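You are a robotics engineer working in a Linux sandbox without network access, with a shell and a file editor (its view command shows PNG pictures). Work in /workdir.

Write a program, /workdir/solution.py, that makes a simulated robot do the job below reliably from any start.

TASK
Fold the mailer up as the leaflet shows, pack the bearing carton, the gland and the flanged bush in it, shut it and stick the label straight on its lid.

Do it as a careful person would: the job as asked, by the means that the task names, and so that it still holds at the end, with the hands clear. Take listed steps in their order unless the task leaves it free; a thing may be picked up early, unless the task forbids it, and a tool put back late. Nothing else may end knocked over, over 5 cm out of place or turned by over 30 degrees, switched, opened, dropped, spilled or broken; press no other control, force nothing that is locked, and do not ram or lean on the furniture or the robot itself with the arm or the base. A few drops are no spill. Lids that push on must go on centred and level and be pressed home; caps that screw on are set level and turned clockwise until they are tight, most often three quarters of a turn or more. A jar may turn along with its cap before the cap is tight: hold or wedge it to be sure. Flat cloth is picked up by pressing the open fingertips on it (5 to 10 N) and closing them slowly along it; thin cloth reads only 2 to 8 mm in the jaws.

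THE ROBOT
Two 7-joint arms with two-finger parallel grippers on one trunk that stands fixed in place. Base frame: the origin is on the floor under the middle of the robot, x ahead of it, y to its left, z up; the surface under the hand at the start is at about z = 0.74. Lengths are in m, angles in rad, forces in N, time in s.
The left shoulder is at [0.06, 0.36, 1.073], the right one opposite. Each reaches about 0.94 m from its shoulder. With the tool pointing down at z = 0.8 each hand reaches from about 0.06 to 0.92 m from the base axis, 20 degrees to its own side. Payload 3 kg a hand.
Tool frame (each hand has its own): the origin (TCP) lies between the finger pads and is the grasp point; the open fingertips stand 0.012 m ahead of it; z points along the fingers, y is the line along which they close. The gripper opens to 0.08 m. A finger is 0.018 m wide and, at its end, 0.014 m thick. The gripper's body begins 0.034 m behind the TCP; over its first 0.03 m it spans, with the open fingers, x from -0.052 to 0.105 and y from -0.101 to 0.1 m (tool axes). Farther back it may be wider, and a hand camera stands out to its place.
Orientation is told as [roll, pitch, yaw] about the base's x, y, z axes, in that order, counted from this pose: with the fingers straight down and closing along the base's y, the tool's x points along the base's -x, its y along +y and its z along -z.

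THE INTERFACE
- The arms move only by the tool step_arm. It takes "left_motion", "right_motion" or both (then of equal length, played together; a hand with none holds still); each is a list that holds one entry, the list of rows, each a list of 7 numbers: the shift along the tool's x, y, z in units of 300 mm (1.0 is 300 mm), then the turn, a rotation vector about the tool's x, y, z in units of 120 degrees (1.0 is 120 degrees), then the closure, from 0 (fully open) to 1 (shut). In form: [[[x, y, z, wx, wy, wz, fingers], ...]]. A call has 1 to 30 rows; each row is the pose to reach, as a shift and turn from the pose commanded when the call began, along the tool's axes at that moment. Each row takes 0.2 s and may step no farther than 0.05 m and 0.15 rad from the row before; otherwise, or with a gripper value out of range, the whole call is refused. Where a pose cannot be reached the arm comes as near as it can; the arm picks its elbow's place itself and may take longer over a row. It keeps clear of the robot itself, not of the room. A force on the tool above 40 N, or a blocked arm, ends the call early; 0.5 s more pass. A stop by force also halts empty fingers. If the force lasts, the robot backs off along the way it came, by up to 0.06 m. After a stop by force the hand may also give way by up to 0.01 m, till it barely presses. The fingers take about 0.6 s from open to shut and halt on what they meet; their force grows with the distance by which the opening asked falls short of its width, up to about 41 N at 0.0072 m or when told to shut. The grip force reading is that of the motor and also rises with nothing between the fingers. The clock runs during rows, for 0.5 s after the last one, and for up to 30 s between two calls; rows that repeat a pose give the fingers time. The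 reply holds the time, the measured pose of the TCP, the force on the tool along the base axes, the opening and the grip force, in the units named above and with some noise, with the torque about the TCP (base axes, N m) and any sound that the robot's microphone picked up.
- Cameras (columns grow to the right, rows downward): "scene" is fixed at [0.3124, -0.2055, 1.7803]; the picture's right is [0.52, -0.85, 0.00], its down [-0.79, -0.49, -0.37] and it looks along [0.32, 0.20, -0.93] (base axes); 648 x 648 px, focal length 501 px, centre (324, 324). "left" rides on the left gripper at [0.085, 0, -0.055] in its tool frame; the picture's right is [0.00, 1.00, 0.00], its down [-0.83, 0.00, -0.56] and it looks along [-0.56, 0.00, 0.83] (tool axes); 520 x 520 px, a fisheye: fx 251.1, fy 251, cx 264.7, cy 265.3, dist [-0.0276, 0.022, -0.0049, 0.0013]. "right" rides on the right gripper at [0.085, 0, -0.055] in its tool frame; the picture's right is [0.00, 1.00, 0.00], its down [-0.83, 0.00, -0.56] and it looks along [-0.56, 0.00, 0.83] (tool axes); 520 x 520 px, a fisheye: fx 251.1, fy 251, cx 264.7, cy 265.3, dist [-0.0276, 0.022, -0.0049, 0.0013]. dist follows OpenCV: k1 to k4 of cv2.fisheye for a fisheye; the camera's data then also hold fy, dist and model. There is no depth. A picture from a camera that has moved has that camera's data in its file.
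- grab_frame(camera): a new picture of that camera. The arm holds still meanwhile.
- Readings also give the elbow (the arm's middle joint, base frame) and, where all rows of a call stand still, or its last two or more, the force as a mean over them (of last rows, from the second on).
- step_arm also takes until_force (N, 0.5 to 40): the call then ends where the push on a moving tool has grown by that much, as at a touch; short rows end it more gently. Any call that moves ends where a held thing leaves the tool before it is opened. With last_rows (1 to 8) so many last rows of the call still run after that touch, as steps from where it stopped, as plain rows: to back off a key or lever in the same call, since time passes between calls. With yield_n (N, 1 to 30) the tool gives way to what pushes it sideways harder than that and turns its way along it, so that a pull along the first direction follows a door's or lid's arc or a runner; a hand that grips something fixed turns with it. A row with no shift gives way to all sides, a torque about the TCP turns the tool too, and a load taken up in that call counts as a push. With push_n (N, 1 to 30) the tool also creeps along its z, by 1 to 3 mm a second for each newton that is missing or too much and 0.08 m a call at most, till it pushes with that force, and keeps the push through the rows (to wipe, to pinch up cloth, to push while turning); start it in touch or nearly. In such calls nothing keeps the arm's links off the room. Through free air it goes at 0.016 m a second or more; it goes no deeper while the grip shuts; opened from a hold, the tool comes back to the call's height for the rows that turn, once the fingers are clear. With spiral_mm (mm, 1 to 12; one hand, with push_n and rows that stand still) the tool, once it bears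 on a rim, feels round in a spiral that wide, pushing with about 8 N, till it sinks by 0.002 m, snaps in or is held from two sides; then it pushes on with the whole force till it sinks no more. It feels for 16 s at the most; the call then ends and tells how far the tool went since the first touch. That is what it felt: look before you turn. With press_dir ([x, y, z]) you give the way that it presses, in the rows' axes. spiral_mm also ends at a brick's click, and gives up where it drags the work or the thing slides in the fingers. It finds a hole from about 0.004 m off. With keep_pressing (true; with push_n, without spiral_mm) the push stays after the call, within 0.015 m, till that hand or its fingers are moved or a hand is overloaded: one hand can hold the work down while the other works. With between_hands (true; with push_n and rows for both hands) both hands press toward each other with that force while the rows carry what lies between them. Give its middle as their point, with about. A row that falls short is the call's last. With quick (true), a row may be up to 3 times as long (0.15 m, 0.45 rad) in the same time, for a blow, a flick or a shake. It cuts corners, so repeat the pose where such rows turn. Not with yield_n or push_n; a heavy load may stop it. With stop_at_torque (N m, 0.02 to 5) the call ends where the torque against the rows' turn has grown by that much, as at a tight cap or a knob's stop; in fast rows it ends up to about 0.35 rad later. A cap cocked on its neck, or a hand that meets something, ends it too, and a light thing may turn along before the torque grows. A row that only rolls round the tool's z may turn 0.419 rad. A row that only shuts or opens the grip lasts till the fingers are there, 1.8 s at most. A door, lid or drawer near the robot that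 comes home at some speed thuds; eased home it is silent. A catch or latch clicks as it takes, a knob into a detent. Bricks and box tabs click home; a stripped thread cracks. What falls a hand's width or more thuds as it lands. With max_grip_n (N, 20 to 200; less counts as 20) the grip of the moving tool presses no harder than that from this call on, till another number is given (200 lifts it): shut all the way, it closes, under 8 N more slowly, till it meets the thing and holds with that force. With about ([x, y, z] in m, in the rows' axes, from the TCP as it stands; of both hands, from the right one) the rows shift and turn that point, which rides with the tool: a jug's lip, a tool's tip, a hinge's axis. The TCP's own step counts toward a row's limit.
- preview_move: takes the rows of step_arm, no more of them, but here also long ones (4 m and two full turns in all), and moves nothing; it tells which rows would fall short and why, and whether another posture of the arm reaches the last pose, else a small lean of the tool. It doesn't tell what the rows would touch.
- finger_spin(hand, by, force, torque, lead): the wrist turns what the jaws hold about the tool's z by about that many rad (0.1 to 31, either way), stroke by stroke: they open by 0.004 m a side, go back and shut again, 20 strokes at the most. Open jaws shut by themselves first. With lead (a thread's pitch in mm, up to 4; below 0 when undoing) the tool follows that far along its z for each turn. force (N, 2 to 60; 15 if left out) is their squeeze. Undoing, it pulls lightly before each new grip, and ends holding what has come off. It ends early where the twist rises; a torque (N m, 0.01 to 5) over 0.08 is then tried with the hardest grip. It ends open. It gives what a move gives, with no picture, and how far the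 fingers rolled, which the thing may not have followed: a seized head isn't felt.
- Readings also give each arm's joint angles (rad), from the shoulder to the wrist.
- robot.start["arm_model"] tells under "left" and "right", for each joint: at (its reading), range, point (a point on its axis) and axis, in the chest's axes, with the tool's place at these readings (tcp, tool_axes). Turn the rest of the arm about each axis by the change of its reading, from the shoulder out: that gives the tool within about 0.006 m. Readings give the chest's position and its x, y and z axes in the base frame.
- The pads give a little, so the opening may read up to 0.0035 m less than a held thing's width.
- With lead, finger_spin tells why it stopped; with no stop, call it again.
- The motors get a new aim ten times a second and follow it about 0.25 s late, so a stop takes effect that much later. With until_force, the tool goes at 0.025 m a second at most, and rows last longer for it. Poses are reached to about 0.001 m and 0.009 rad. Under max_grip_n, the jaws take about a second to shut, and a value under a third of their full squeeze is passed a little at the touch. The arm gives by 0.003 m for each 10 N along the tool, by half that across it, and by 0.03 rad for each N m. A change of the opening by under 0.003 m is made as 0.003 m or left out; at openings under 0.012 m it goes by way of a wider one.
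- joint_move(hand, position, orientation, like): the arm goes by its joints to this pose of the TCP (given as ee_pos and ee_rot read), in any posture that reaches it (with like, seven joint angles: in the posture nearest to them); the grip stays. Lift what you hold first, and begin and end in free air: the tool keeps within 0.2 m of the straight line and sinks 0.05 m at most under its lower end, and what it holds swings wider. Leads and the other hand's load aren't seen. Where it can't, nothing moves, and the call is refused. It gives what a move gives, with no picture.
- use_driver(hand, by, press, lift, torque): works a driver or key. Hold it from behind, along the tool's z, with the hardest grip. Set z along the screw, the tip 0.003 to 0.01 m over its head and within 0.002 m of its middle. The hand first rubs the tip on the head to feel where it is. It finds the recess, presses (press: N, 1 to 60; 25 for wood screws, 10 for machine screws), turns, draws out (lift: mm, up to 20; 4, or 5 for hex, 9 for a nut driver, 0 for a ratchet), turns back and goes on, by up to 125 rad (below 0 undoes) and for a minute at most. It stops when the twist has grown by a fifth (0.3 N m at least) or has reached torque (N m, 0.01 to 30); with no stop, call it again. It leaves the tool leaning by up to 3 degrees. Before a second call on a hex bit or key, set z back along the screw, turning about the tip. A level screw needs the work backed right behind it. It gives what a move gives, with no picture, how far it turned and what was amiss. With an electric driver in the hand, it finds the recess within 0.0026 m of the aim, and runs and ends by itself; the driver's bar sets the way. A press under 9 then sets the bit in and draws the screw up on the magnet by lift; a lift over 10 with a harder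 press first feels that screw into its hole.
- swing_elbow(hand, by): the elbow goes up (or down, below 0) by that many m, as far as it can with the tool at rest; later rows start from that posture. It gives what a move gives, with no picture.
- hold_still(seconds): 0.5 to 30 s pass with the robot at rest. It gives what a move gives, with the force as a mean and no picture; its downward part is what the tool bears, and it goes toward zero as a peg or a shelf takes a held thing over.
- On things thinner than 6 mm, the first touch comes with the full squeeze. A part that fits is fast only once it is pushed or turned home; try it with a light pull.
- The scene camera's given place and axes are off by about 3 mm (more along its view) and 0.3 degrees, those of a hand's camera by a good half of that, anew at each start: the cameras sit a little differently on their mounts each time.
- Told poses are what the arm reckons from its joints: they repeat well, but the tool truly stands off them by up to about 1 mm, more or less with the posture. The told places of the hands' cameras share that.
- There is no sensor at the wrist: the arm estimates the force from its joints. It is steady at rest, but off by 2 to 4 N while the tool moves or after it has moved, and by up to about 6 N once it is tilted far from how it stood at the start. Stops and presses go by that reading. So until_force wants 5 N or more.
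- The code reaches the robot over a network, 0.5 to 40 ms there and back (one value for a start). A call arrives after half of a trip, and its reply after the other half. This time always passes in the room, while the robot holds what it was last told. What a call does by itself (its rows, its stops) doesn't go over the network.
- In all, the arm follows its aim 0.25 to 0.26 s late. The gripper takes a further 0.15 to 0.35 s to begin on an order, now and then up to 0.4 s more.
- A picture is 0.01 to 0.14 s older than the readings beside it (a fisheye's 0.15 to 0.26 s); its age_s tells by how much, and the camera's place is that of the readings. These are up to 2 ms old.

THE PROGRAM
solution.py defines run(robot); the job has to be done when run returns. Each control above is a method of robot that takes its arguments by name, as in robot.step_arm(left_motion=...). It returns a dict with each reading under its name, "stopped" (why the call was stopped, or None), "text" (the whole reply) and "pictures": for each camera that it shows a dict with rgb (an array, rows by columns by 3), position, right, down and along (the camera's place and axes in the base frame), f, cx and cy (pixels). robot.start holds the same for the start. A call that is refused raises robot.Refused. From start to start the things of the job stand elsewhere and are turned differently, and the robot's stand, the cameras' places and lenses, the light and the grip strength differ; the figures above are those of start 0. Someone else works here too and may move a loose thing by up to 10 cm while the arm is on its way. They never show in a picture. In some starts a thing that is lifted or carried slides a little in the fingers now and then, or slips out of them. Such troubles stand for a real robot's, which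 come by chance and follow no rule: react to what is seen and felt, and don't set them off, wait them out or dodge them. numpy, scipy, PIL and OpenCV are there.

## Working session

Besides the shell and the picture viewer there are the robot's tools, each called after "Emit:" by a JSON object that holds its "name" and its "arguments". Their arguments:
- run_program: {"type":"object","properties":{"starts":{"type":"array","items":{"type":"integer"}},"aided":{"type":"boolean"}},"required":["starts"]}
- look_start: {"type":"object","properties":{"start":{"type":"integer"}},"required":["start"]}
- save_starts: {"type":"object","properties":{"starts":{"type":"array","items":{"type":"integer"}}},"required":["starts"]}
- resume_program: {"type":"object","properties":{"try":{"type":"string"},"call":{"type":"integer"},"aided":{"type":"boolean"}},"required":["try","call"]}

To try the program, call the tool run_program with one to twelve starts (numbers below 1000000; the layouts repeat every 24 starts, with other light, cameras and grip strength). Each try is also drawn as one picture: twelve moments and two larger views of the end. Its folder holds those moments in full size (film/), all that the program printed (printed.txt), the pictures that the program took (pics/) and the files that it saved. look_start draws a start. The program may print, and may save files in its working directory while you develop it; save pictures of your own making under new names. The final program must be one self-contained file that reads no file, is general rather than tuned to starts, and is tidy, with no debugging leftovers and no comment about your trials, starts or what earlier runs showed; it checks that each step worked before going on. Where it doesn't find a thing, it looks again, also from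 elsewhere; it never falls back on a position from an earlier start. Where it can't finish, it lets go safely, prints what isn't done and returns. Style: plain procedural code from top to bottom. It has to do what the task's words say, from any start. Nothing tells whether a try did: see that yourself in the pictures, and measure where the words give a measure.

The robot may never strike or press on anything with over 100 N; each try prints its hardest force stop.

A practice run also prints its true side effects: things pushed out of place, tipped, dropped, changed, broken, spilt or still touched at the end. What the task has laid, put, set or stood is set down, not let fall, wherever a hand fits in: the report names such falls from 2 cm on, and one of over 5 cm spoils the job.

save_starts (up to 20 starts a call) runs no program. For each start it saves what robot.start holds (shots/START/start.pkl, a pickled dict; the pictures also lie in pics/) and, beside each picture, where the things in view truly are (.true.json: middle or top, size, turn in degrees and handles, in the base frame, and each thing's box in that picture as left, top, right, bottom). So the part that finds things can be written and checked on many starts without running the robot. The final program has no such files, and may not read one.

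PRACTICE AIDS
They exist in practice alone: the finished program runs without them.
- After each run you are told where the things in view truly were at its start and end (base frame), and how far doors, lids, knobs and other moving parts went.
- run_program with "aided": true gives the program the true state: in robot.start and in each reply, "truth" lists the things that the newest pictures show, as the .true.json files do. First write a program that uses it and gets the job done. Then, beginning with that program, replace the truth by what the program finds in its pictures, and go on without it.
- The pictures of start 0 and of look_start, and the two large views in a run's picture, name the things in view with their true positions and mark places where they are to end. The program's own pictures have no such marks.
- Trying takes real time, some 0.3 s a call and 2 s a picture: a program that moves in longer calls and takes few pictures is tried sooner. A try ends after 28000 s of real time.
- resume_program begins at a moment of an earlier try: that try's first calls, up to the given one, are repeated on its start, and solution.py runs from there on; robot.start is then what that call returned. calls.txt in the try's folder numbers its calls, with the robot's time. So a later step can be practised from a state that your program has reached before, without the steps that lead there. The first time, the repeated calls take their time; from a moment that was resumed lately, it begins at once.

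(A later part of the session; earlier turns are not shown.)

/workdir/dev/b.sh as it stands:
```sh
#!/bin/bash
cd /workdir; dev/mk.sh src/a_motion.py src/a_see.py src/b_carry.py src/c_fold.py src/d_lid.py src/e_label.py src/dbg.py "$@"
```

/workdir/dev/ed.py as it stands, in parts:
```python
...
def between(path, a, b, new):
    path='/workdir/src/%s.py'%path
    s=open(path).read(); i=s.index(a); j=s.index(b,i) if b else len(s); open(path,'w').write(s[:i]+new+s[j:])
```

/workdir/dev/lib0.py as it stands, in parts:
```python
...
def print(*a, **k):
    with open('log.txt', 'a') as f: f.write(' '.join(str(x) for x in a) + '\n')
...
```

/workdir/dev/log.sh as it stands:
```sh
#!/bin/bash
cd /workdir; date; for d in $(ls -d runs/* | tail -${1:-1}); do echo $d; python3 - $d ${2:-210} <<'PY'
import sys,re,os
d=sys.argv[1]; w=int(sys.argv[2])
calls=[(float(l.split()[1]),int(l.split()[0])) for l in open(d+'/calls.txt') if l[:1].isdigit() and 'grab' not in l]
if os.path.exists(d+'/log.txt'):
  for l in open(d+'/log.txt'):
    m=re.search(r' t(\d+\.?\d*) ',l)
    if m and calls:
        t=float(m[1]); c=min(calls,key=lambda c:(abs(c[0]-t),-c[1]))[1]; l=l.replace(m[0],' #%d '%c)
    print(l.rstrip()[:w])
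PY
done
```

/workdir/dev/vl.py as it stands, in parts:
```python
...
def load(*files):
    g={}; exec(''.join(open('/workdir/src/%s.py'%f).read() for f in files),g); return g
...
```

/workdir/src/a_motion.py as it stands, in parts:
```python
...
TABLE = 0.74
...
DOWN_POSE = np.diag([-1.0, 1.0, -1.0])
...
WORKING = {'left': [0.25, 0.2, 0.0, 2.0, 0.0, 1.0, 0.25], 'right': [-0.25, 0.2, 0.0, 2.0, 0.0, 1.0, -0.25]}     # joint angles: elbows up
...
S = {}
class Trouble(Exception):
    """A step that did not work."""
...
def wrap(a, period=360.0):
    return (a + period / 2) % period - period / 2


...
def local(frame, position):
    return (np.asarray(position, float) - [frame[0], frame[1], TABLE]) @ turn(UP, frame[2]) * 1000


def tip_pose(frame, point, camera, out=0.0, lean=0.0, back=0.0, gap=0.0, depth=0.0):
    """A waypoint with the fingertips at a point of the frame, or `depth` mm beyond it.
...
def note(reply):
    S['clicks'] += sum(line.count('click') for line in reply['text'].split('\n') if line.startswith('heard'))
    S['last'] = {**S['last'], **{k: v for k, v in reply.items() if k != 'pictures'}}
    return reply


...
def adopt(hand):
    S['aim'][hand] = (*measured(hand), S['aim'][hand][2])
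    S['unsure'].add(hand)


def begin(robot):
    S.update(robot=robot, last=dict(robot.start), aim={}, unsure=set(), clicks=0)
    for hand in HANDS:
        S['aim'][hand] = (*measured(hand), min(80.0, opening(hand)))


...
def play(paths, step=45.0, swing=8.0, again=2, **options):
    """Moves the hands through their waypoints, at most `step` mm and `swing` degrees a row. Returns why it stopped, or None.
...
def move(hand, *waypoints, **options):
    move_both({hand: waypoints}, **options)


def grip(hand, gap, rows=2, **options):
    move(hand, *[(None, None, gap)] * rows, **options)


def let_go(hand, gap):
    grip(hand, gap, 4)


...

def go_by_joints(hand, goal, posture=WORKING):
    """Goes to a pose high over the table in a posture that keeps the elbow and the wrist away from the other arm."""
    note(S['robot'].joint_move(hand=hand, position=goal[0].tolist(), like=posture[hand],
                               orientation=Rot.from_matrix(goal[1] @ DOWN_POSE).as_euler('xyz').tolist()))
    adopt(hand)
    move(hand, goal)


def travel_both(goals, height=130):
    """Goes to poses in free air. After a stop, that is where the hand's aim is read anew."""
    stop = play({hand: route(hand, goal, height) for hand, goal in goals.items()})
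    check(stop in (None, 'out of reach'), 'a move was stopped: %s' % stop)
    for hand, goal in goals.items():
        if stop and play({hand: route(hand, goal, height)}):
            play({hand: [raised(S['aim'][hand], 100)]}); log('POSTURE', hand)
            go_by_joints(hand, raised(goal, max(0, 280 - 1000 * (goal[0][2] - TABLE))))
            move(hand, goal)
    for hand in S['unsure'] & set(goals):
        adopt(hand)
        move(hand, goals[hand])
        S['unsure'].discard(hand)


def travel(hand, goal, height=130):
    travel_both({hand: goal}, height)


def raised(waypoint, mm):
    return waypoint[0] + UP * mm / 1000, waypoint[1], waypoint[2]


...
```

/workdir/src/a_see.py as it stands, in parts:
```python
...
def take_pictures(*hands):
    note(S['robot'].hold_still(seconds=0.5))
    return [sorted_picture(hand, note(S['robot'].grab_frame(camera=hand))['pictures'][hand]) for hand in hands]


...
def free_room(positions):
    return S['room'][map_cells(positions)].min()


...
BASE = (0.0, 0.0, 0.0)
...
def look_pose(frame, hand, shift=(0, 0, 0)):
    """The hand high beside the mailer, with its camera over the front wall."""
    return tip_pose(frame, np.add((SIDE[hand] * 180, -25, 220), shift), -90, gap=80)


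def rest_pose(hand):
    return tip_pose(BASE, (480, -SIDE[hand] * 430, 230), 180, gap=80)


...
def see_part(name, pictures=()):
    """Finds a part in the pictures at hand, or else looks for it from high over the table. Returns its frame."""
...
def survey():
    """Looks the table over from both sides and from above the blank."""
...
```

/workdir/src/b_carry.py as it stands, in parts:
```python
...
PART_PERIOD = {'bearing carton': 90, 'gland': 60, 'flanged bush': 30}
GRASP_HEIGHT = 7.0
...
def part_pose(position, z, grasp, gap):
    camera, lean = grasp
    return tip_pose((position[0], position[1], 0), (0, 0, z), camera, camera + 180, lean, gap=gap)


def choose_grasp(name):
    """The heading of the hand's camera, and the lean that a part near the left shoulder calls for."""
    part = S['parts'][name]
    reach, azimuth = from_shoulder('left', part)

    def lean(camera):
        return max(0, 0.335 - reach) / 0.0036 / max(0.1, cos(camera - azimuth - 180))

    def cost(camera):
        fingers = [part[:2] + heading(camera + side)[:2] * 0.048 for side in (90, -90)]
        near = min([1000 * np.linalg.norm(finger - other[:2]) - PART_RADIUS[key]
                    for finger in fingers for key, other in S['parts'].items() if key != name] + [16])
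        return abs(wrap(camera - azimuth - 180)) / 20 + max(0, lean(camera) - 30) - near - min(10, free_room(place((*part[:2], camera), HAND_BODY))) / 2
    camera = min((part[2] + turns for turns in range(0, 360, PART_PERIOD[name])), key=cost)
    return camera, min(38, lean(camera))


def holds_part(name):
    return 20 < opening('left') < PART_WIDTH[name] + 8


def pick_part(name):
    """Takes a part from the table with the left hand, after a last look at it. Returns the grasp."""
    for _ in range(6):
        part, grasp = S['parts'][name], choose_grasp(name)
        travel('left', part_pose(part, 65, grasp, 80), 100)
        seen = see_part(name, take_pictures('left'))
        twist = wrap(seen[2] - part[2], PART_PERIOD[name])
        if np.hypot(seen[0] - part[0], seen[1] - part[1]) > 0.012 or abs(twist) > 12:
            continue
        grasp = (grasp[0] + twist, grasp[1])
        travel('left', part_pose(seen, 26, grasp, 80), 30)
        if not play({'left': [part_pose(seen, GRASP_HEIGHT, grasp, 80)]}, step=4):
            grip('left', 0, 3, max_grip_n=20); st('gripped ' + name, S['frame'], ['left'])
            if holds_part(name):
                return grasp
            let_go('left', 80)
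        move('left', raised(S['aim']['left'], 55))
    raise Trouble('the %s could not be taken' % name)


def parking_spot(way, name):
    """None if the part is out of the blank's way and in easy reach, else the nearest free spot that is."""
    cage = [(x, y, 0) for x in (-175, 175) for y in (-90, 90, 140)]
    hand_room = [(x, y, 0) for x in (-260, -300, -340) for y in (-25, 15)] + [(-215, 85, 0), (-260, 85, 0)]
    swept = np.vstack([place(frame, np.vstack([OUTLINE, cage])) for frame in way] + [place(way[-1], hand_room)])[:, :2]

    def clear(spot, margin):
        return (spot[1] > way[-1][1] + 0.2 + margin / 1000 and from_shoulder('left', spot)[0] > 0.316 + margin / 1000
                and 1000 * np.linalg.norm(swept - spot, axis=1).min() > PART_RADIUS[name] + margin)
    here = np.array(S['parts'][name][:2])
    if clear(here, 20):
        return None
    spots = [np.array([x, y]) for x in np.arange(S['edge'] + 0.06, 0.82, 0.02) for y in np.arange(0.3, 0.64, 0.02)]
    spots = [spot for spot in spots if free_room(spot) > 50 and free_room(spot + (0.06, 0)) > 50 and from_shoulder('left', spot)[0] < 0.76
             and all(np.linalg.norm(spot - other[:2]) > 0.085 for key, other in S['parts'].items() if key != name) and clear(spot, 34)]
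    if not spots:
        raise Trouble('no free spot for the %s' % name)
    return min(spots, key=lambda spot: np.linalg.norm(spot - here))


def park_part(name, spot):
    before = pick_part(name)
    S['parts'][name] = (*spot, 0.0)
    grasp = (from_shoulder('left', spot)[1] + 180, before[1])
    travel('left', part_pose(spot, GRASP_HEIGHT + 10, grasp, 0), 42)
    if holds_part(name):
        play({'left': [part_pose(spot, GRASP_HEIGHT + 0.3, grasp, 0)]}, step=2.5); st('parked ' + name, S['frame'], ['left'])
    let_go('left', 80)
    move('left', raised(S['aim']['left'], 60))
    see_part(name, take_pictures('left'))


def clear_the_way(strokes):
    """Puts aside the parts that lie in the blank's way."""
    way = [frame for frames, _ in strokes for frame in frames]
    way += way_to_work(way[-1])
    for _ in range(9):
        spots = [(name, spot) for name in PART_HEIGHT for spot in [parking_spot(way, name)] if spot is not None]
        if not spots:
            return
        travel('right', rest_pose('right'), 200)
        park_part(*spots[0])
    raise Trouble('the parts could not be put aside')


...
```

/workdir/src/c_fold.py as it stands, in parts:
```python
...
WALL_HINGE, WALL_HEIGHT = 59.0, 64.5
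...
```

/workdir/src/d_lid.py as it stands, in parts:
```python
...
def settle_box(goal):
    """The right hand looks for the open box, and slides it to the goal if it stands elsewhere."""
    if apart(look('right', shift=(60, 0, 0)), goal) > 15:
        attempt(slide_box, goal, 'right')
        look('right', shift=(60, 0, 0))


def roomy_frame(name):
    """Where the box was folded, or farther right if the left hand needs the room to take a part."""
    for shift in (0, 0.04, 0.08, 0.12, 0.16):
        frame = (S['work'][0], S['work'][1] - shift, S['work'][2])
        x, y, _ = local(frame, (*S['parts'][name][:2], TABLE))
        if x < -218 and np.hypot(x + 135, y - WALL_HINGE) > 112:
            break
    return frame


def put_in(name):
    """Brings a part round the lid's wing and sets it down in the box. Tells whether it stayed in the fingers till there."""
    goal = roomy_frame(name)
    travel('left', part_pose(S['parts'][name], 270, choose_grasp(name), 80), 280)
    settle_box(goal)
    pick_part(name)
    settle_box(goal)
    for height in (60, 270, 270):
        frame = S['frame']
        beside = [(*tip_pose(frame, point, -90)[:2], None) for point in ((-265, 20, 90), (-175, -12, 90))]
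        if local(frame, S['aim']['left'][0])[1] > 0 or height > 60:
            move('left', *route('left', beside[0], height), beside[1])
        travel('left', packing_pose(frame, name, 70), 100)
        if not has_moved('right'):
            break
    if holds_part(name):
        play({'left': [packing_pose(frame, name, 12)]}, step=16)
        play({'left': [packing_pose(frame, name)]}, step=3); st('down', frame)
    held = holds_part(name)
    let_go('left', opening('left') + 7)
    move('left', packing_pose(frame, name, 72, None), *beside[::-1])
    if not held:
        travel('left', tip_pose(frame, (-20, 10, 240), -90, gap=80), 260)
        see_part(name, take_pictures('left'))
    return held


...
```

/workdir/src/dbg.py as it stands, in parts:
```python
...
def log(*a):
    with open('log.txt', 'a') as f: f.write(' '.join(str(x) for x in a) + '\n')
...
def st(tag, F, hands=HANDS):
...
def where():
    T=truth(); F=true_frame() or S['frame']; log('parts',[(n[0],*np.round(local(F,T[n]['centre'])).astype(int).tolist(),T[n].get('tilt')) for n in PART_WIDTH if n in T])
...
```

Emit:
{"name": "resume_program", "arguments": {"try": "155_start214", "call": 150, "aided": true}}

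```text
start 214: the program ran to its end; ended at 259 s after 3 calls; force stops 0; side effects: sp box front is still touched; picture: runs/156_start214/film.png
truly, at the start (base frame, m): mailer middle [0.638, 0.017, 0.741], turned 151.0 degrees; bearing carton middle [0.753, 0.386, 0.748], turned -136.0 degrees; mailer inside top [0.636, 0.013, 0.743], turned 151.0 degrees; gland middle [0.579, 0.36, 0.748], turned -62.0 degrees; flanged bush middle [0.793, 0.295, 0.749], turned 170.0 degrees; label middle [0.728, -0.355, 0.815], turned -82.0 degrees; mailer lid middle [0.551, -0.143, 0.741], turned to -0.0 degrees (shut 90.0, open 0.0); mailer tuck flap middle [0.509, -0.218, 0.741], turned to -0.0 degrees (shut 90.0, open 0.0); mailer left lid wing middle [0.648, -0.196, 0.741], turned to 0.0 degrees (shut 90.0, open 0.0); mailer back wall middle [0.594, -0.064, 0.741], turned to -0.0 degrees (shut 90.0, open 0.0); mailer right front ear middle [0.575, 0.154, 0.741], turned to -0.0 degrees (shut 90.0, open 0.0); mailer right lid wing middle [0.453, -0.09, 0.741], turned to 0.0 degrees (shut 90.0, open 0.0); mailer left back ear middle [0.701, -0.121, 0.741], turned to 0.0 degrees (shut 90.0, open 0.0); mailer right inner wall middle [0.461, 0.114, 0.741], turned to -0.0 degrees (shut 90.0, open 0.0); mailer right wall top middle [0.491, 0.097, 0.741], turned to -0.0 degrees (shut 90.0, open 0.0); mailer right back ear middle [0.488, -0.004, 0.741], turned to 0.0 degrees (shut 90.0, open 0.0)
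truly, at the end (base frame, m): mailer middle [0.571, 0.085, 0.742], turned -89.0 degrees; bearing carton middle [0.753, 0.386, 0.748], turned -136.0 degrees; mailer inside top [0.575, 0.085, 0.744], turned -89.0 degrees; gland middle [0.651, 0.42, 0.748], turned -84.0 degrees; flanged bush middle [0.814, 0.321, 0.749], turned 165.0 degrees; label middle [0.728, -0.355, 0.815], turned -82.0 degrees; mailer right front ear middle [0.539, -0.012, 0.774], turned to 87.3 degrees (shut 90.0, open 0.0); mailer front wall middle [0.512, 0.084, 0.775], turned to 89.2 degrees (shut 90.0, open 0.0); mailer right outer wall middle [0.572, -0.046, 0.742], turned to 0.1 degrees (shut 90.0, open 0.0); mailer right wall top middle [0.573, -0.082, 0.742], turned to -0.0 degrees (shut 90.0, open 0.0); mailer right inner wall middle [0.573, -0.117, 0.742], turned to -0.0 degrees (shut 90.0, open 0.0); mailer right back ear middle [0.662, -0.009, 0.768], turned to 90.2 degrees (shut 90.0, open 0.0); mailer back wall middle [0.662, 0.086, 0.742], turned to 0.3 degrees (shut 90.0, open 0.0); mailer left front ear middle [0.51, 0.206, 0.774], turned to -1.2 degrees (shut 90.0, open 0.0); mailer left outer wall middle [0.569, 0.216, 0.743], turned to 0.7 degrees (shut 90.0, open 0.0); mailer right lid wing middle [0.754, -0.024, 0.742], turned to 1.0 degrees (shut 90.0, open 0.0)
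truly, parts that move: mailer lid turns from 90 (shut) to 0 (open) degrees: -0 at the start, -0 to 0.3 on the way, 0.3 at the end; mailer tuck flap turns from 90 (shut) to 0 (open) degrees: -0 at the start, -0 to -0 on the way, 0 at the end; mailer left lid wing turns from 90 (shut) to 0 (open) degrees: 0 at the start, 0 to 0 on the way, 0 at the end; mailer back wall turns from 90 (shut) to 0 (open) degrees: -0 at the start, -0 to 1.8 on the way, 0.3 at the end; mailer right front ear turns from 90 (shut) to 0 (open) degrees: -0 at the start, -14.2 to 171.1 on the way, 87.3 at the end; mailer right lid wing turns from 90 (shut) to 0 (open) degrees: 0 at the start, 0 to 1 on the way, 1 at the end; mailer left back ear turns from 90 (shut) to 0 (open) degrees: 0 at the start, 0 to 1.2 on the way, 1.2 at the end; mailer right inner wall turns from 90 (shut) to 0 (open) degrees: -0 at the start, -0 to -0 on the way, -0 at the end
```

Emit:
{"name": "resume_program", "arguments": {"try": "155_start210", "call": 258, "aided": true}}

```text
start 210: the program ran to its end; ended at 476 s after 2 calls; force stops 0; side effects: none; picture: runs/157_start210/film.png
truly, at the start (base frame, m): mailer middle [0.572, -0.097, 0.742], turned -120.0 degrees; bearing carton middle [0.484, 0.208, 0.748], turned -147.0 degrees; mailer inside top [0.576, -0.099, 0.743], turned -120.0 degrees; gland middle [0.696, 0.124, 0.748], turned -111.0 degrees; flanged bush middle [0.722, 0.314, 0.749], turned -63.0 degrees; label middle [0.652, -0.385, 0.815], turned -114.0 degrees; mailer right wall top middle [0.489, -0.241, 0.742], turned to 0.0 degrees (shut 90.0, open 0.0); mailer right back ear middle [0.59, -0.247, 0.742], turned to 0.0 degrees (shut 90.0, open 0.0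); mailer right outer wall middle [0.507, -0.21, 0.742], turned to 0.0 degrees (shut 90.0, open 0.0); mailer right inner wall middle [0.472, -0.272, 0.742], turned to 0.0 degrees (shut 90.0, open 0.0); mailer left front ear middle [0.555, 0.053, 0.741], turned to -0.0 degrees (shut 90.0, open 0.0); mailer left inner wall middle [0.673, 0.079, 0.742], turned to 0.0 degrees (shut 90.0, open 0.0); mailer left wall top middle [0.656, 0.048, 0.742], turned to 0.0 degrees (shut 90.0, open 0.0); mailer right lid wing middle [0.675, -0.284, 0.741], turned to 0.0 degrees (shut 90.0, open 0.0); mailer right front ear middle [0.434, -0.157, 0.741], turned to 0.0 degrees (shut 90.0, open 0.0); label feeder middle [0.691, -0.403, 0.777], turned -114.0 degrees
truly, at the end (base frame, m): mailer middle [0.527, 0.085, 0.741], turned -90.0 degrees; bearing carton middle [0.621, 0.42, 0.748], turned -84.0 degrees; mailer inside top [0.531, 0.085, 0.743], turned -90.0 degrees; gland middle [0.503, 0.134, 0.751], turned -89.0 degrees; flanged bush middle [0.72, 0.218, 0.749], turned -67.0 degrees; label middle [0.652, -0.385, 0.815], turned -114.0 degrees; mailer left lid wing middle [0.586, 0.197, 0.865], turned to 1.3 degrees (shut 90.0, open 0.0); mailer left back ear middle [0.559, 0.181, 0.773], turned to 89.5 degrees (shut 90.0, open 0.0); mailer right lid wing middle [0.587, -0.025, 0.864], turned to 1.3 degrees (shut 90.0, open 0.0); mailer back wall middle [0.587, 0.086, 0.774], turned to 89.4 degrees (shut 90.0, open 0.0); mailer lid middle [0.587, 0.086, 0.864], turned to 0.5 degrees (shut 90.0, open 0.0); mailer left wall top middle [0.526, 0.181, 0.807], turned to 89.3 degrees (shut 90.0, open 0.0); mailer left outer wall middle [0.526, 0.184, 0.774], turned to 89.6 degrees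 (shut 90.0, open 0.0); mailer left inner wall middle [0.526, 0.177, 0.775], turned to 90.0 degrees (shut 90.0, open 0.0); mailer right wall top middle [0.528, -0.01, 0.807], turned to 89.3 degrees (shut 90.0, open 0.0); mailer tuck flap middle [0.587, 0.086, 0.95], turned to -0.1 degrees (shut 90.0, open 0.0)
truly, parts that move: mailer right wall top turns from 90 (shut) to 0 (open) degrees: 0 at the start, 0 to 98.3 on the way, 89.3 at the end; mailer right back ear turns from 90 (shut) to 0 (open) degrees: 0 at the start, 0 to 172 on the way, 89.5 at the end; mailer right outer wall turns from 90 (shut) to 0 (open) degrees: 0 at the start, 0 to 90.4 on the way, 89.6 at the end; mailer right inner wall turns from 90 (shut) to 0 (open) degrees: 0 at the start, 0 to 99.6 on the way, 90.1 at the end; mailer left front ear turns from 90 (shut) to 0 (open) degrees: -0 at the start, -3.5 to 168.9 on the way, 89.5 at the end; mailer left inner wall turns from 90 (shut) to 0 (open) degrees: 0 at the start, 0 to 108.7 on the way, 90 at the end; mailer left wall top turns from 90 (shut) to 0 (open) degrees: 0 at the start, 0 to 99.2 on the way, 89.3 at the end; mailer right lid wing turns from 90 (shut) to 0 (open) degrees: 0 at the start, 0 to 1.4 on the way, 1.3 at the end
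```

```bash
cd /workdir && cat runs/156*/log.txt runs/157*/log.txt | cut -c1-400
```

```text
[-1.384, 0.422, 1.255, 1.96, -0.452, 1.091, 0.072] [0.6294, 0.5004, 1.0318] [-0.002, 0.002, 0.005] [0.166, 0.4949, 1.351] [0.222, 0.642, 0.401, 2.135, -0.274, 0.321, -0.784] [0.5124, 0.0077, 0.7761]
(630, 500, 280) it found no way there; nothing moved
(560, 500, 330) ok [0.077, -0.098, -0.342, 2.15, -0.035, 1.08, -0.248] 259.4
[-0.031, 0.698, 0.11, 1.74, -0.117, 0.712, 0.143] [0.7231, 0.3142, 0.8171] [0.007, 0.002, 0.0] [0.3259, 0.3588, 1.2629] [0.209, -0.033, 0.222, 2.388, 0.01, 0.787, 0.419] [0.5054, -0.1553, 0.9716]
(180, np.float64(0.0))
STOP stopped in row 5 (left hand): the arm was blocked; the commanded pose is now the measured  [] [[0.098, 0.724, 0.127, 1.688, -0.12, 0.744, 0.284], [0.209, -0.033, 0.222, 2.388, 0.01, 0.787, 0.417]]
stopped in row 5 (left hand): the arm was blocked; the commanded pose is now the measured one time: 476.5
left_ee_pos: [0.7201, 0.2181, 0.8185]
left_ee_rot: [-0.002, 0.005, 0.001]
left_wrist_force: [-0.1, -1.3, 1.4]
left_wrist_torque: [0.26, 0.02, -0.05]
left_finger_gap: 0.0798
left_finger_force: 0.0
left_joint angles: [0.098, 0.724, 0.127, 1.688, -0.12, 0.744, 0.284]
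left_elbow: [0.3282, 0.3229, 1.2552]
right_ee_pos: [0.5055, -0.1556, 0.9717]
right_ee_rot: [0.0, 0.0, 0.005]
right_wrist_force: [2.1, -2.3, 0.9]
right_wrist_torque: [0.14, 0.21, 0.05]
right_finger_gap: 0.0801
right_finger_force: 0.0
right_joint angles: [0.209, -0.033, 0.222, 2.388, 0.01, 0.787, 0.417]
right_elbow: [0.1249, -0.328, 1.3922]
left joints allow a turn about the tool's z of: [4.363, -2.269]
the left forearm leant on something, up to 12 N
chest position: [-0.0002, 0.0001, 1.073]
chest axes: [[1.0, 0.0, 0.0001], [0.0, 1.0, 0.0], [-0.0001, 0.0, 1.0]]
stops so far: 1
stopped in row 5 (left hand): the arm was blocked; the commanded pose is now the measured one
[('bearing carton', [0.621, 0.42, 0.748], [0.05, 0.05, 0.017]), ('gland', [0.503, 0.134, 0.751], [0.036, 0.042, 0.016]), ('flanged bush', [0.72, 0.218, 0.749], [0.038, 0.038, 0.018]), ('label', [0.652, -0.385, 0.815], [0.06, 0.08, 0.0])]
```

View /workdir/runs/157_start210/blocked.png

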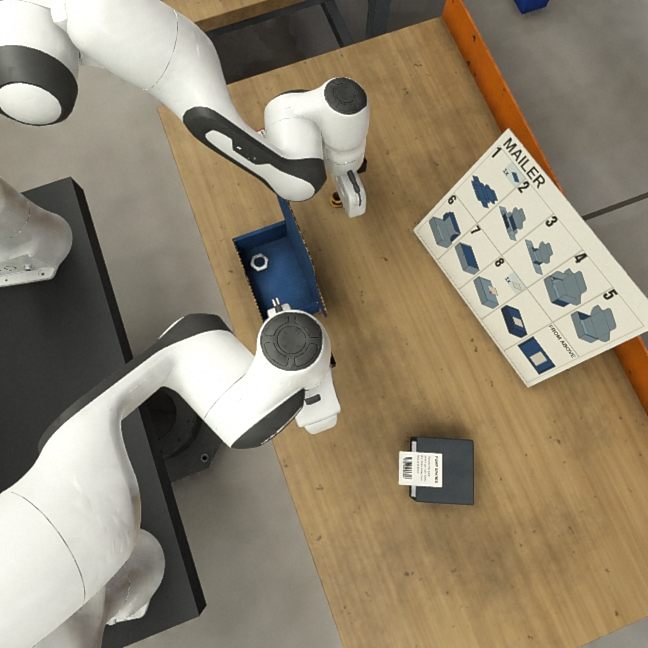

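```bash
cd /workdir && python3 - <<'EOF'
import json,glob
seen={}
for d in sorted(glob.glob('runs/1[45]*_start*/pics/000_scene.json')):
    n=int(d.split('start')[1].split('/')[0]); j=json.load(open(d)); seen.setdefault(n%24,[]).append((n,[round(v,2) for v in j['position']]))
for k in sorted(seen): print(k,seen[k][-2:])
from PIL import Image
f=sorted(glob.glob('runs/157_start210/film/*.png'))[-1]; print(Image.open(f).size)
EOF
```

```text
0 [(144, [0.43, -0.11, 1.82])]
1 [(73, [0.12, -0.05, 1.76]), (193, [0.4, -0.01, 1.83])]
2 [(74, [0.25, 0.11, 1.7]), (146, [0.33, -0.34, 2.04])]
3 [(75, [0.34, -0.34, 1.8]), (147, [0.21, -0.18, 2.17])]
4 [(76, [0.33, -0.13, 1.79]), (148, [0.23, -0.1, 1.78])]
5 [(149, [0.35, 0.05, 1.82])]
6 [(78, [0.43, -0.04, 1.84]), (150, [0.43, 0.05, 1.84])]
7 [(79, [0.05, -0.94, 1.7]), (151, [0.15, 0.11, 1.77])]
8 [(80, [0.15, -0.3, 2.13]), (152, [0.19, 0.2, 1.77])]
9 [(105, [0.14, 0.82, 1.28]), (201, [0.29, -0.78, 1.42])]
10 [(154, [0.51, 0.4, 1.81])]
11 [(83, [0.33, 0.02, 2.19]), (155, [0.42, 0.28, 1.82])]
12 [(132, [0.68, -0.83, 1.46]), (204, [0.39, 0.01, 1.8])]
13 [(157, [0.25, -0.04, 1.74])]
14 [(206, [0.1, -0.06, 1.79])]
15 [(207, [0.42, -0.13, 1.88])]
16 [(208, [0.41, -0.03, 1.79])]
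17 [(209, [0.15, 0.12, 1.8])]
18 [(210, [0.5, -0.26, 1.78])]
19 [(91, [0.31, 0.03, 1.89]), (211, [0.28, -0.03, 1.89])]
20 [(212, [0.22, -0.0, 1.73])]
21 [(213, [0.3, -0.12, 1.8])]
22 [(214, [0.46, 0.08, 1.82])]
23 [(119, [0.14, 0.09, 1.82]), (167, [0.06, -0.07, 1.82])]
(640, 400)
```

```bash
cd /workdir && grep -n -A20 "^def pick_part" src/b_carry.py | cut -c1-170 | grep -E "st\(|log\(" ; grep -n -A26 "^def park_part" src/b_carry.py | grep -E "st\(|log\("; python3 - <<'EOF'
import sys; sys.path.insert(0,'dev'); from ed import *
between('b_carry','def pick_part','def parking_spot','''def pick_part(name):
    """Takes a part from the table with the left hand, if a last look shows it where it was. Returns the grasp, or None."""
    part, grasp = S['parts'][name], choose_grasp(name)
    travel('left', part_pose(part, 65, grasp, 80), 100)
    seen = see_part(name, take_pictures('left'))
    twist = wrap(seen[2] - part[2], PART_PERIOD[name])
    if np.hypot(seen[0] - part[0], seen[1] - part[1]) > 0.012 or abs(twist) > 12:
        return None
    grasp = (grasp[0] + twist, grasp[1])
    travel('left', part_pose(seen, 26, grasp, 80), 30)
    if not play({'left': [part_pose(seen, GRASP_HEIGHT, grasp, 80)]}, step=4):
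        grip('left', 0, 3, max_grip_n=20); st('gripped ' + name, S['frame'], ['left'])
        if holds_part(name):
            return grasp
        let_go('left', 80)
    move('left', raised(S['aim']['left'], 55))
    return None


''')
sub('b_carry',"""    before = pick_part(name)
""","""    before = pick_part(name)
    if not before:
        return
""")
sub('b_carry',"for _ in range(9):","for _ in range(20):")
between('d_lid','def roomy_frame','    for height in (60','''def roomy_frame(name):
    """Where the box was folded, or farther right if the left hand and its wrist need the room to take a part."""
    for shift in (0, 0.04, 0.08, 0.12, 0.16):
        frame = (S['work'][0], S['work'][1] - shift, S['work'][2])
        x, y, _ = local(frame, (*S['parts'][name][:2], TABLE))
        if x < -228 and np.hypot(x + 135, y - WALL_HINGE) > 112:
            break
    return frame


def fetch_part(name):
    for _ in range(6):
        goal = roomy_frame(name)
        travel('left', part_pose(S['parts'][name], 270, choose_grasp(name), 80), 280)
        settle_box(goal)
        if pick_part(name):
            settle_box(goal)
            return
    raise Trouble('the %s could not be taken' % name)


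def put_in(name):
    """Brings a part round the lid's wing and sets it down in the box. Tells whether it stayed in the fingers till there."""
    fetch_part(name)
''')
sub('b_carry','way[-1][1] + 0.2 + margin','way[-1][1] + 0.212 + margin')
between('a_motion','def go_by_joints','def travel_both','''def go_by_joints(hand, goal, posture=WORKING):
    """Goes to a pose high over the table in a posture that keeps the elbow and the wrist away from the other arm.

    Where the joints find no way to that pose, it goes by one nearby.
    """
    for shift in ((0, 0, 0), (0.04, 0, 0.02), (0, 0, 0.06), (0, 0.06, 0.02), (0, -0.06, 0.02), (-0.07, 0, 0.05)):
        try:
            note(S['robot'].joint_move(hand=hand, position=(goal[0] + shift).tolist(), like=posture[hand],
                                       orientation=Rot.from_matrix(goal[1] @ DOWN_POSE).as_euler('xyz').tolist()))
            break
        except S['robot'].Refused as refusal:
            print('Trying another way, as %s.' % refusal)
    adopt(hand)
    move(hand, goal)


''')
EOF
cat > src/t3.py <<'EOF'
def run(robot):
    begin(robot); S['frame']=(0.571,0.085,-89)
    aside=tip_pose(BASE,(630,500,280),180,gap=80)
    go_by_joints('left',aside); log('ok',S['last']['left_joint angles'],S['last']['time'])
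    travel('left', look_pose(S['frame'], 'left'), 230); log('ok',S['last']['left_joint angles'],S['last']['time'])
EOF
dev/b.sh src/t3.py; sed -n '/^def pick_part/,/^def parking_spot/p' src/b_carry.py | tail -6;  sed -n '/^def put_in/,+5p' src/d_lid.py
```

```text
199-            grip('left', 0, 3, max_grip_n=20); st('gripped ' + name, S['frame'], ['left'])
233-        play({'left': [part_pose(spot, GRASP_HEIGHT + 0.3, grasp, 0)]}, step=2.5); st('parked ' + name, S['frame'], ['left'])
        let_go('left', 80)
    move('left', raised(S['aim']['left'], 55))
    return None


def parking_spot(way, name):
def put_in(name):
    """Brings a part round the lid's wing and sets it down in the box. Tells whether it stayed in the fingers till there."""
    fetch_part(name)
    for height in (60, 270, 270):
        frame = S['frame']
        beside = [(*tip_pose(frame, point, -90)[:2], None) for point in ((-265, 20, 90), (-175, -12, 90))]
```

Emit:
{"name": "resume_program", "arguments": {"try": "155_start214", "call": 150}}

```text
start 214: the program ran to its end; ended at 262 s after 4 calls; force stops 0; side effects: sp box front is still touched; picture: runs/158_start214/film.png
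truly, at the start (base frame, m): mailer middle [0.638, 0.017, 0.741], turned 151.0 degrees; bearing carton middle [0.753, 0.386, 0.748], turned -136.0 degrees; mailer inside top [0.636, 0.013, 0.743], turned 151.0 degrees; gland middle [0.579, 0.36, 0.748], turned -62.0 degrees; flanged bush middle [0.793, 0.295, 0.749], turned 170.0 degrees; label middle [0.728, -0.355, 0.815], turned -82.0 degrees; mailer lid middle [0.551, -0.143, 0.741], turned to -0.0 degrees (shut 90.0, open 0.0); mailer tuck flap middle [0.509, -0.218, 0.741], turned to -0.0 degrees (shut 90.0, open 0.0); mailer left lid wing middle [0.648, -0.196, 0.741], turned to 0.0 degrees (shut 90.0, open 0.0); mailer back wall middle [0.594, -0.064, 0.741], turned to -0.0 degrees (shut 90.0, open 0.0); mailer right front ear middle [0.575, 0.154, 0.741], turned to -0.0 degrees (shut 90.0, open 0.0); mailer right lid wing middle [0.453, -0.09, 0.741], turned to 0.0 degrees (shut 90.0, open 0.0); mailer left back ear middle [0.701, -0.121, 0.741], turned to 0.0 degrees (shut 90.0, open 0.0); mailer right inner wall middle [0.461, 0.114, 0.741], turned to -0.0 degrees (shut 90.0, open 0.0); mailer right wall top middle [0.491, 0.097, 0.741], turned to -0.0 degrees (shut 90.0, open 0.0); mailer right back ear middle [0.488, -0.004, 0.741], turned to 0.0 degrees (shut 90.0, open 0.0)
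truly, at the end (base frame, m): mailer middle [0.571, 0.085, 0.742], turned -89.0 degrees; bearing carton middle [0.753, 0.386, 0.748], turned -136.0 degrees; mailer inside top [0.575, 0.085, 0.744], turned -89.0 degrees; flanged bush middle [0.814, 0.321, 0.749], turned 165.0 degrees; label middle [0.728, -0.355, 0.815], turned -82.0 degrees; mailer right front ear middle [0.539, -0.012, 0.774], turned to 87.3 degrees (shut 90.0, open 0.0); mailer front wall middle [0.512, 0.084, 0.775], turned to 89.2 degrees (shut 90.0, open 0.0); mailer right outer wall middle [0.572, -0.046, 0.742], turned to 0.1 degrees (shut 90.0, open 0.0); mailer right wall top middle [0.573, -0.082, 0.742], turned to -0.0 degrees (shut 90.0, open 0.0); mailer right inner wall middle [0.573, -0.117, 0.742], turned to -0.0 degrees (shut 90.0, open 0.0); mailer right back ear middle [0.662, -0.009, 0.768], turned to 90.2 degrees (shut 90.0, open 0.0); mailer back wall middle [0.663, 0.086, 0.742], turned to 0.2 degrees (shut 90.0, open 0.0); mailer left front ear middle [0.51, 0.206, 0.774], turned to -1.2 degrees (shut 90.0, open 0.0); mailer left outer wall middle [0.57, 0.216, 0.743], turned to 0.7 degrees (shut 90.0, open 0.0); mailer left inner wall middle [0.569, 0.287, 0.745], turned to 1.3 degrees (shut 90.0, open 0.0); mailer left wall top middle [0.569, 0.252, 0.743], turned to 1.3 degrees (shut 90.0, open 0.0)
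truly, parts that move: mailer lid turns from 90 (shut) to 0 (open) degrees: -0 at the start, -0 to -0 on the way, -0 at the end; mailer tuck flap turns from 90 (shut) to 0 (open) degrees: -0 at the start, -0 to -0 on the way, -0 at the end; mailer left lid wing turns from 90 (shut) to 0 (open) degrees: 0 at the start, 0 to 0 on the way, 0 at the end; mailer back wall turns from 90 (shut) to 0 (open) degrees: -0 at the start, -0 to 0.2 on the way, 0.2 at the end; mailer right front ear turns from 90 (shut) to 0 (open) degrees: -0 at the start, -0 to 87.3 on the way, 87.3 at the end; mailer right lid wing turns from 90 (shut) to 0 (open) degrees: 0 at the start, 0 to 1 on the way, 1 at the end; mailer left back ear turns from 90 (shut) to 0 (open) degrees: 0 at the start, 0 to 0 on the way, 0 at the end; mailer right inner wall turns from 90 (shut) to 0 (open) degrees: -0 at the start, -0 to -0 on the way, -0 at the end
```

```bash
cd /workdir && cat runs/158*/log.txt | cut -c1-400
```

```text
ok [-0.234, 0.148, -0.009, 1.983, 0.0, 1.004, -0.236] 258.7
ok [0.0, -0.028, 0.194, 2.381, 0.012, 0.787, 0.211] 261.5
```

```bash
cd /workdir && python3 - <<'EOF'
import sys; sys.path.insert(0,'dev'); from ed import *
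sub('b_carry',"the lean that a part near the left shoulder calls for","the lean that a part very near the left shoulder, or very far from it, calls for")
sub('b_carry',"return max(0, 0.335 - reach) / 0.0036 / max","return (np.clip(reach, 0.335, 0.77) - reach) / 0.0036 / max")
sub('b_carry',"max(0, lean(camera) - 30)","max(0, abs(lean(camera)) - 30)")
sub('b_carry',"min(38, lean(camera))","np.clip(lean(camera), -22, 38)")
EOF
cat > src/t3.py <<'EOF'
def run(robot):
    begin(robot); survey(); travel('right', rest_pose('right'), 200)
    for name,spot in (('flanged bush',(0.89,0.30)),('bearing carton',(0.87,0.45))):
        g=pick_part(name) or pick_part(name); log(g, free_room(np.array(spot)))
        travel('left', part_pose((0.83,spot[1]), GRASP_HEIGHT + 0.5, (180,0), 0), 42); let_go('left',60)
        move('left', part_pose((0.83,spot[1]), GRASP_HEIGHT, (180,-18), 60)); grip('left',0,3)
        move('left', part_pose(spot, GRASP_HEIGHT+0.5, (180,-18), 0),step=8); let_go('left',80); move('left', raised(S['aim']['left'], 60))
        see_part(name); travel('left', part_pose(S['parts'][name], 270, choose_grasp(name), 80), 280); log(choose_grasp(name))
        for _ in range(2):
            if S['parts'][name][0]>0.8: park_part(name,(0.72,spot[1]+0.05*(spot[1]>0.4)))
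        where()
EOF
dev/b.sh src/t3.py
```

```text
(no output)
```

Emit:
{"name": "run_program", "arguments": {"starts": [214], "aided": true}}

```text
start 214: the program ran to its end; ended at 127 s after 74 calls; force stops 0; side effects: none; picture: runs/159_start214/film.png
truly, at the start (base frame, m): mailer middle [0.638, 0.017, 0.741], turned 151.0 degrees; bearing carton middle [0.753, 0.386, 0.748], turned -136.0 degrees; mailer inside top [0.636, 0.013, 0.743], turned 151.0 degrees; gland middle [0.579, 0.36, 0.748], turned -62.0 degrees; flanged bush middle [0.793, 0.295, 0.749], turned 170.0 degrees; label middle [0.728, -0.355, 0.815], turned -82.0 degrees; mailer lid middle [0.551, -0.143, 0.741], turned to -0.0 degrees (shut 90.0, open 0.0); mailer tuck flap middle [0.509, -0.218, 0.741], turned to -0.0 degrees (shut 90.0, open 0.0); mailer left lid wing middle [0.648, -0.196, 0.741], turned to 0.0 degrees (shut 90.0, open 0.0); mailer back wall middle [0.594, -0.064, 0.741], turned to -0.0 degrees (shut 90.0, open 0.0); mailer right front ear middle [0.575, 0.154, 0.741], turned to -0.0 degrees (shut 90.0, open 0.0); mailer right lid wing middle [0.453, -0.09, 0.741], turned to 0.0 degrees (shut 90.0, open 0.0); mailer left back ear middle [0.701, -0.121, 0.741], turned to 0.0 degrees (shut 90.0, open 0.0); mailer right inner wall middle [0.461, 0.114, 0.741], turned to -0.0 degrees (shut 90.0, open 0.0); mailer right wall top middle [0.491, 0.097, 0.741], turned to -0.0 degrees (shut 90.0, open 0.0); mailer right back ear middle [0.488, -0.004, 0.741], turned to 0.0 degrees (shut 90.0, open 0.0)
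truly, at the end (base frame, m): mailer middle [0.638, 0.017, 0.741], turned 151.0 degrees; bearing carton middle [0.717, 0.5, 0.748], turned -168.0 degrees; mailer inside top [0.636, 0.013, 0.743], turned 151.0 degrees; gland middle [0.579, 0.36, 0.748], turned -62.0 degrees; flanged bush middle [0.722, 0.301, 0.749], turned 131.0 degrees; label middle [0.728, -0.355, 0.815], turned -82.0 degrees; mailer tuck flap middle [0.509, -0.218, 0.741], turned to -0.0 degrees (shut 90.0, open 0.0); label feeder middle [0.77, -0.349, 0.777], turned -82.0 degrees; mailer left lid wing middle [0.648, -0.196, 0.741], turned to 0.0 degrees (shut 90.0, open 0.0); mailer lid middle [0.551, -0.143, 0.741], turned to -0.0 degrees (shut 90.0, open 0.0); mailer right front ear middle [0.575, 0.154, 0.741], turned to -0.0 degrees (shut 90.0, open 0.0); mailer front wall middle [0.682, 0.097, 0.741], turned to 0.0 degrees (shut 90.0, open 0.0); mailer right lid wing middle [0.453, -0.09, 0.741], turned to 0.0 degrees (shut 90.0, open 0.0); mailer left back ear middle [0.701, -0.121, 0.741], turned to 0.0 degrees (shut 90.0, open 0.0)
truly, parts that move: mailer lid turns from 90 (shut) to 0 (open) degrees: -0 at the start, -0 to -0 on the way, -0 at the end; mailer tuck flap turns from 90 (shut) to 0 (open) degrees: -0 at the start, -0 to -0 on the way, -0 at the end; mailer left lid wing turns from 90 (shut) to 0 (open) degrees: 0 at the start, 0 to 0 on the way, 0 at the end; mailer back wall turns from 90 (shut) to 0 (open) degrees: -0 at the start, -0 to -0 on the way, -0 at the end; mailer right front ear turns from 90 (shut) to 0 (open) degrees: -0 at the start, -0 to -0 on the way, -0 at the end; mailer right lid wing turns from 90 (shut) to 0 (open) degrees: 0 at the start, 0 to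 0 on the way, 0 at the end; mailer left back ear turns from 90 (shut) to 0 (open) degrees: 0 at the start, 0 to 0 on the way, 0 at the end; mailer right inner wall turns from 90 (shut) to 0 (open) degrees: -0 at the start, -0 to -0 on the way, -0 at the end
```

```bash
cd /workdir && dev/log.sh 1 170
```

```text
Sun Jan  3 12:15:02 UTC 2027
runs/159_start214
v01 lrlr #6 fit 0 err(-0.6 0.9 -0.2) moved 1.5
v02 label 1.00 [  0.727  -0.356 -82.468] err(0.4 -1.2 -0.5)
v03 bearing carton 0.84 [ 0.754  0.386 40.909] err(1.2 -0.2 -3) tilt 0
v04 gland 1.14 [ 0.579  0.359 27.764] err(0.1 -0.6 -0) tilt 0
v05 flanged bush 1.22 [0.791 0.295 0.   ] err(-1.6 -0.3 0) tilt 0
v06 flanged bush 1.07 [0.735 0.322 0.   ] err(-0.2 -2.1 0) tilt 0
v07 flanged bush 1.12 [0.735 0.322 0.   ] err(0.3 -1.6 0) tilt 0
gripped flanged bush #18 L(63.3 -315.4 18.6) F(-1 -1 -0) g26.6 M(0.7 -0.9 0.1)
(240.0, np.float64(0.0)) 34.756596
v08 flanged bush 0.00 [0. 0. 0.] err(-891.0 -301.0 0) tilt 0
v09 flanged bush 0.90 [0.888 0.298 0.   ] err(-3.1 -2.7 0) tilt 0
(150.0, np.float64(-18.568185786356665))
v10 flanged bush 1.27 [0.89 0.3  0.  ] err(-1.2 -0.7 0) tilt 0
gripped flanged bush #37 L(-78.4 -371.0 18.9) F(-1 1 2) g26.6 M(0.7 -0.8 0.1)
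parked flanged bush #39 L(69.6 -287.4 19.2) F(-1 -0 0) g26.6 M(0.7 -0.8 0.1)
v11 flanged bush 1.51 [0.722 0.3   0.   ] err(-0.4 -1.3 0) tilt 0
parts [('b', 77, -379, 8, 0), ('g', 217, -273, 8, 0), ('f', 63, -290, 9, 0)]
v12 bearing carton 0.77 [ 0.754  0.386 42.581] err(0.7 0.1 -1) tilt 0
gripped bearing carton #49 L(77.4 -380.4 18.9) F(-0 -1 1) g50.0 M(0.7 -0.8 0.1)
(np.float64(222.58061576277046), np.float64(0.0)) 187.33955
v13 bearing carton 0.00 [0. 0. 0.] err(-869.0 -451.0 -1) tilt 0
v14 bearing carton 0.90 [ 0.868  0.449 88.771] err(-0.6 -1.9 -2) tilt 0
(np.float64(178.7709566671674), np.float64(-12.127896623541519))
v15 bearing carton 0.92 [0.872 0.449 0.724] err(3.2 -2.0 -0) tilt 0
gripped bearing carton #68 L(7.1 -491.0 19.3) F(-1 -1 0) g49.7 M(0.9 -0.8 0.1)
parked bearing carton #70 L(164.2 -462.1 22.4) F(-0 -1 4) g49.7 M(0.6 -0.9 0.2)
v16 bearing carton 0.89 [ 0.721  0.5   11.79 ] err(3.9 -0.5 -0) tilt 0
parts [('b', 163, -462, 8, 0), ('g', 217, -273, 8, 0), ('f', 63, -290, 9, 0)]
```

```bash
cd /workdir && mkdir -p bak/c17 && cp src/*.py bak/c17/ && python3 dev/strip.py && wc -l solution.py && head -40 solution.py && python3 -c "import ast;ast.parse(open('solution.py').read())"
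```

```text
undefined set()
unused set()
semicolons []
1605 lines; longest 163
1604 solution.py
"""Folds the mailer up, packs the three parts in it, shuts it and sticks the label on its lid.

Angles are in degrees. Base positions are in m; points of a frame, heights and gaps are in mm.
A frame is (x, y, yaw) on the table. The mailer's lies in the middle of its floor, with X to its right and Y toward its lid.
A waypoint is (position, rotation, gap). S holds what has been seen and where the hands were last sent.
"""
import re
from itertools import product

import numpy as np
import cv2
from scipy.spatial.transform import Rotation as Rot

HANDS = ('left', 'right')
SIDE = {'left': -1, 'right': 1}
OTHER = {'left': 'right', 'right': 'left'}
TABLE = 0.74
UP = np.array([0.0, 0.0, 1.0])
DOWN_POSE = np.diag([-1.0, 1.0, -1.0])
TIP = 12.0          # mm from the TCP to the fingertips
HALF_FINGER = 8.8   # mm, half a finger's width
THICK_FINGER = 14.0
WORKING = {'left': [0.25, 0.2, 0.0, 2.0, 0.0, 1.0, 0.25], 'right': [-0.25, 0.2, 0.0, 2.0, 0.0, 1.0, -0.25]}     # joint angles: elbows up
HOLDING = {**WORKING, 'left': [-1.1, 0.8, 1.05, 1.9, -0.75, 1.1, 0.0]}                                          # the left elbow out
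S = {}


class Trouble(Exception):
    """A step that did not work."""


def check(condition, trouble):
    if not condition:
        raise Trouble(trouble)


# ---------------------------------------------------------------- geometry

def sin(a):
    return np.sin(np.radians(a))
```

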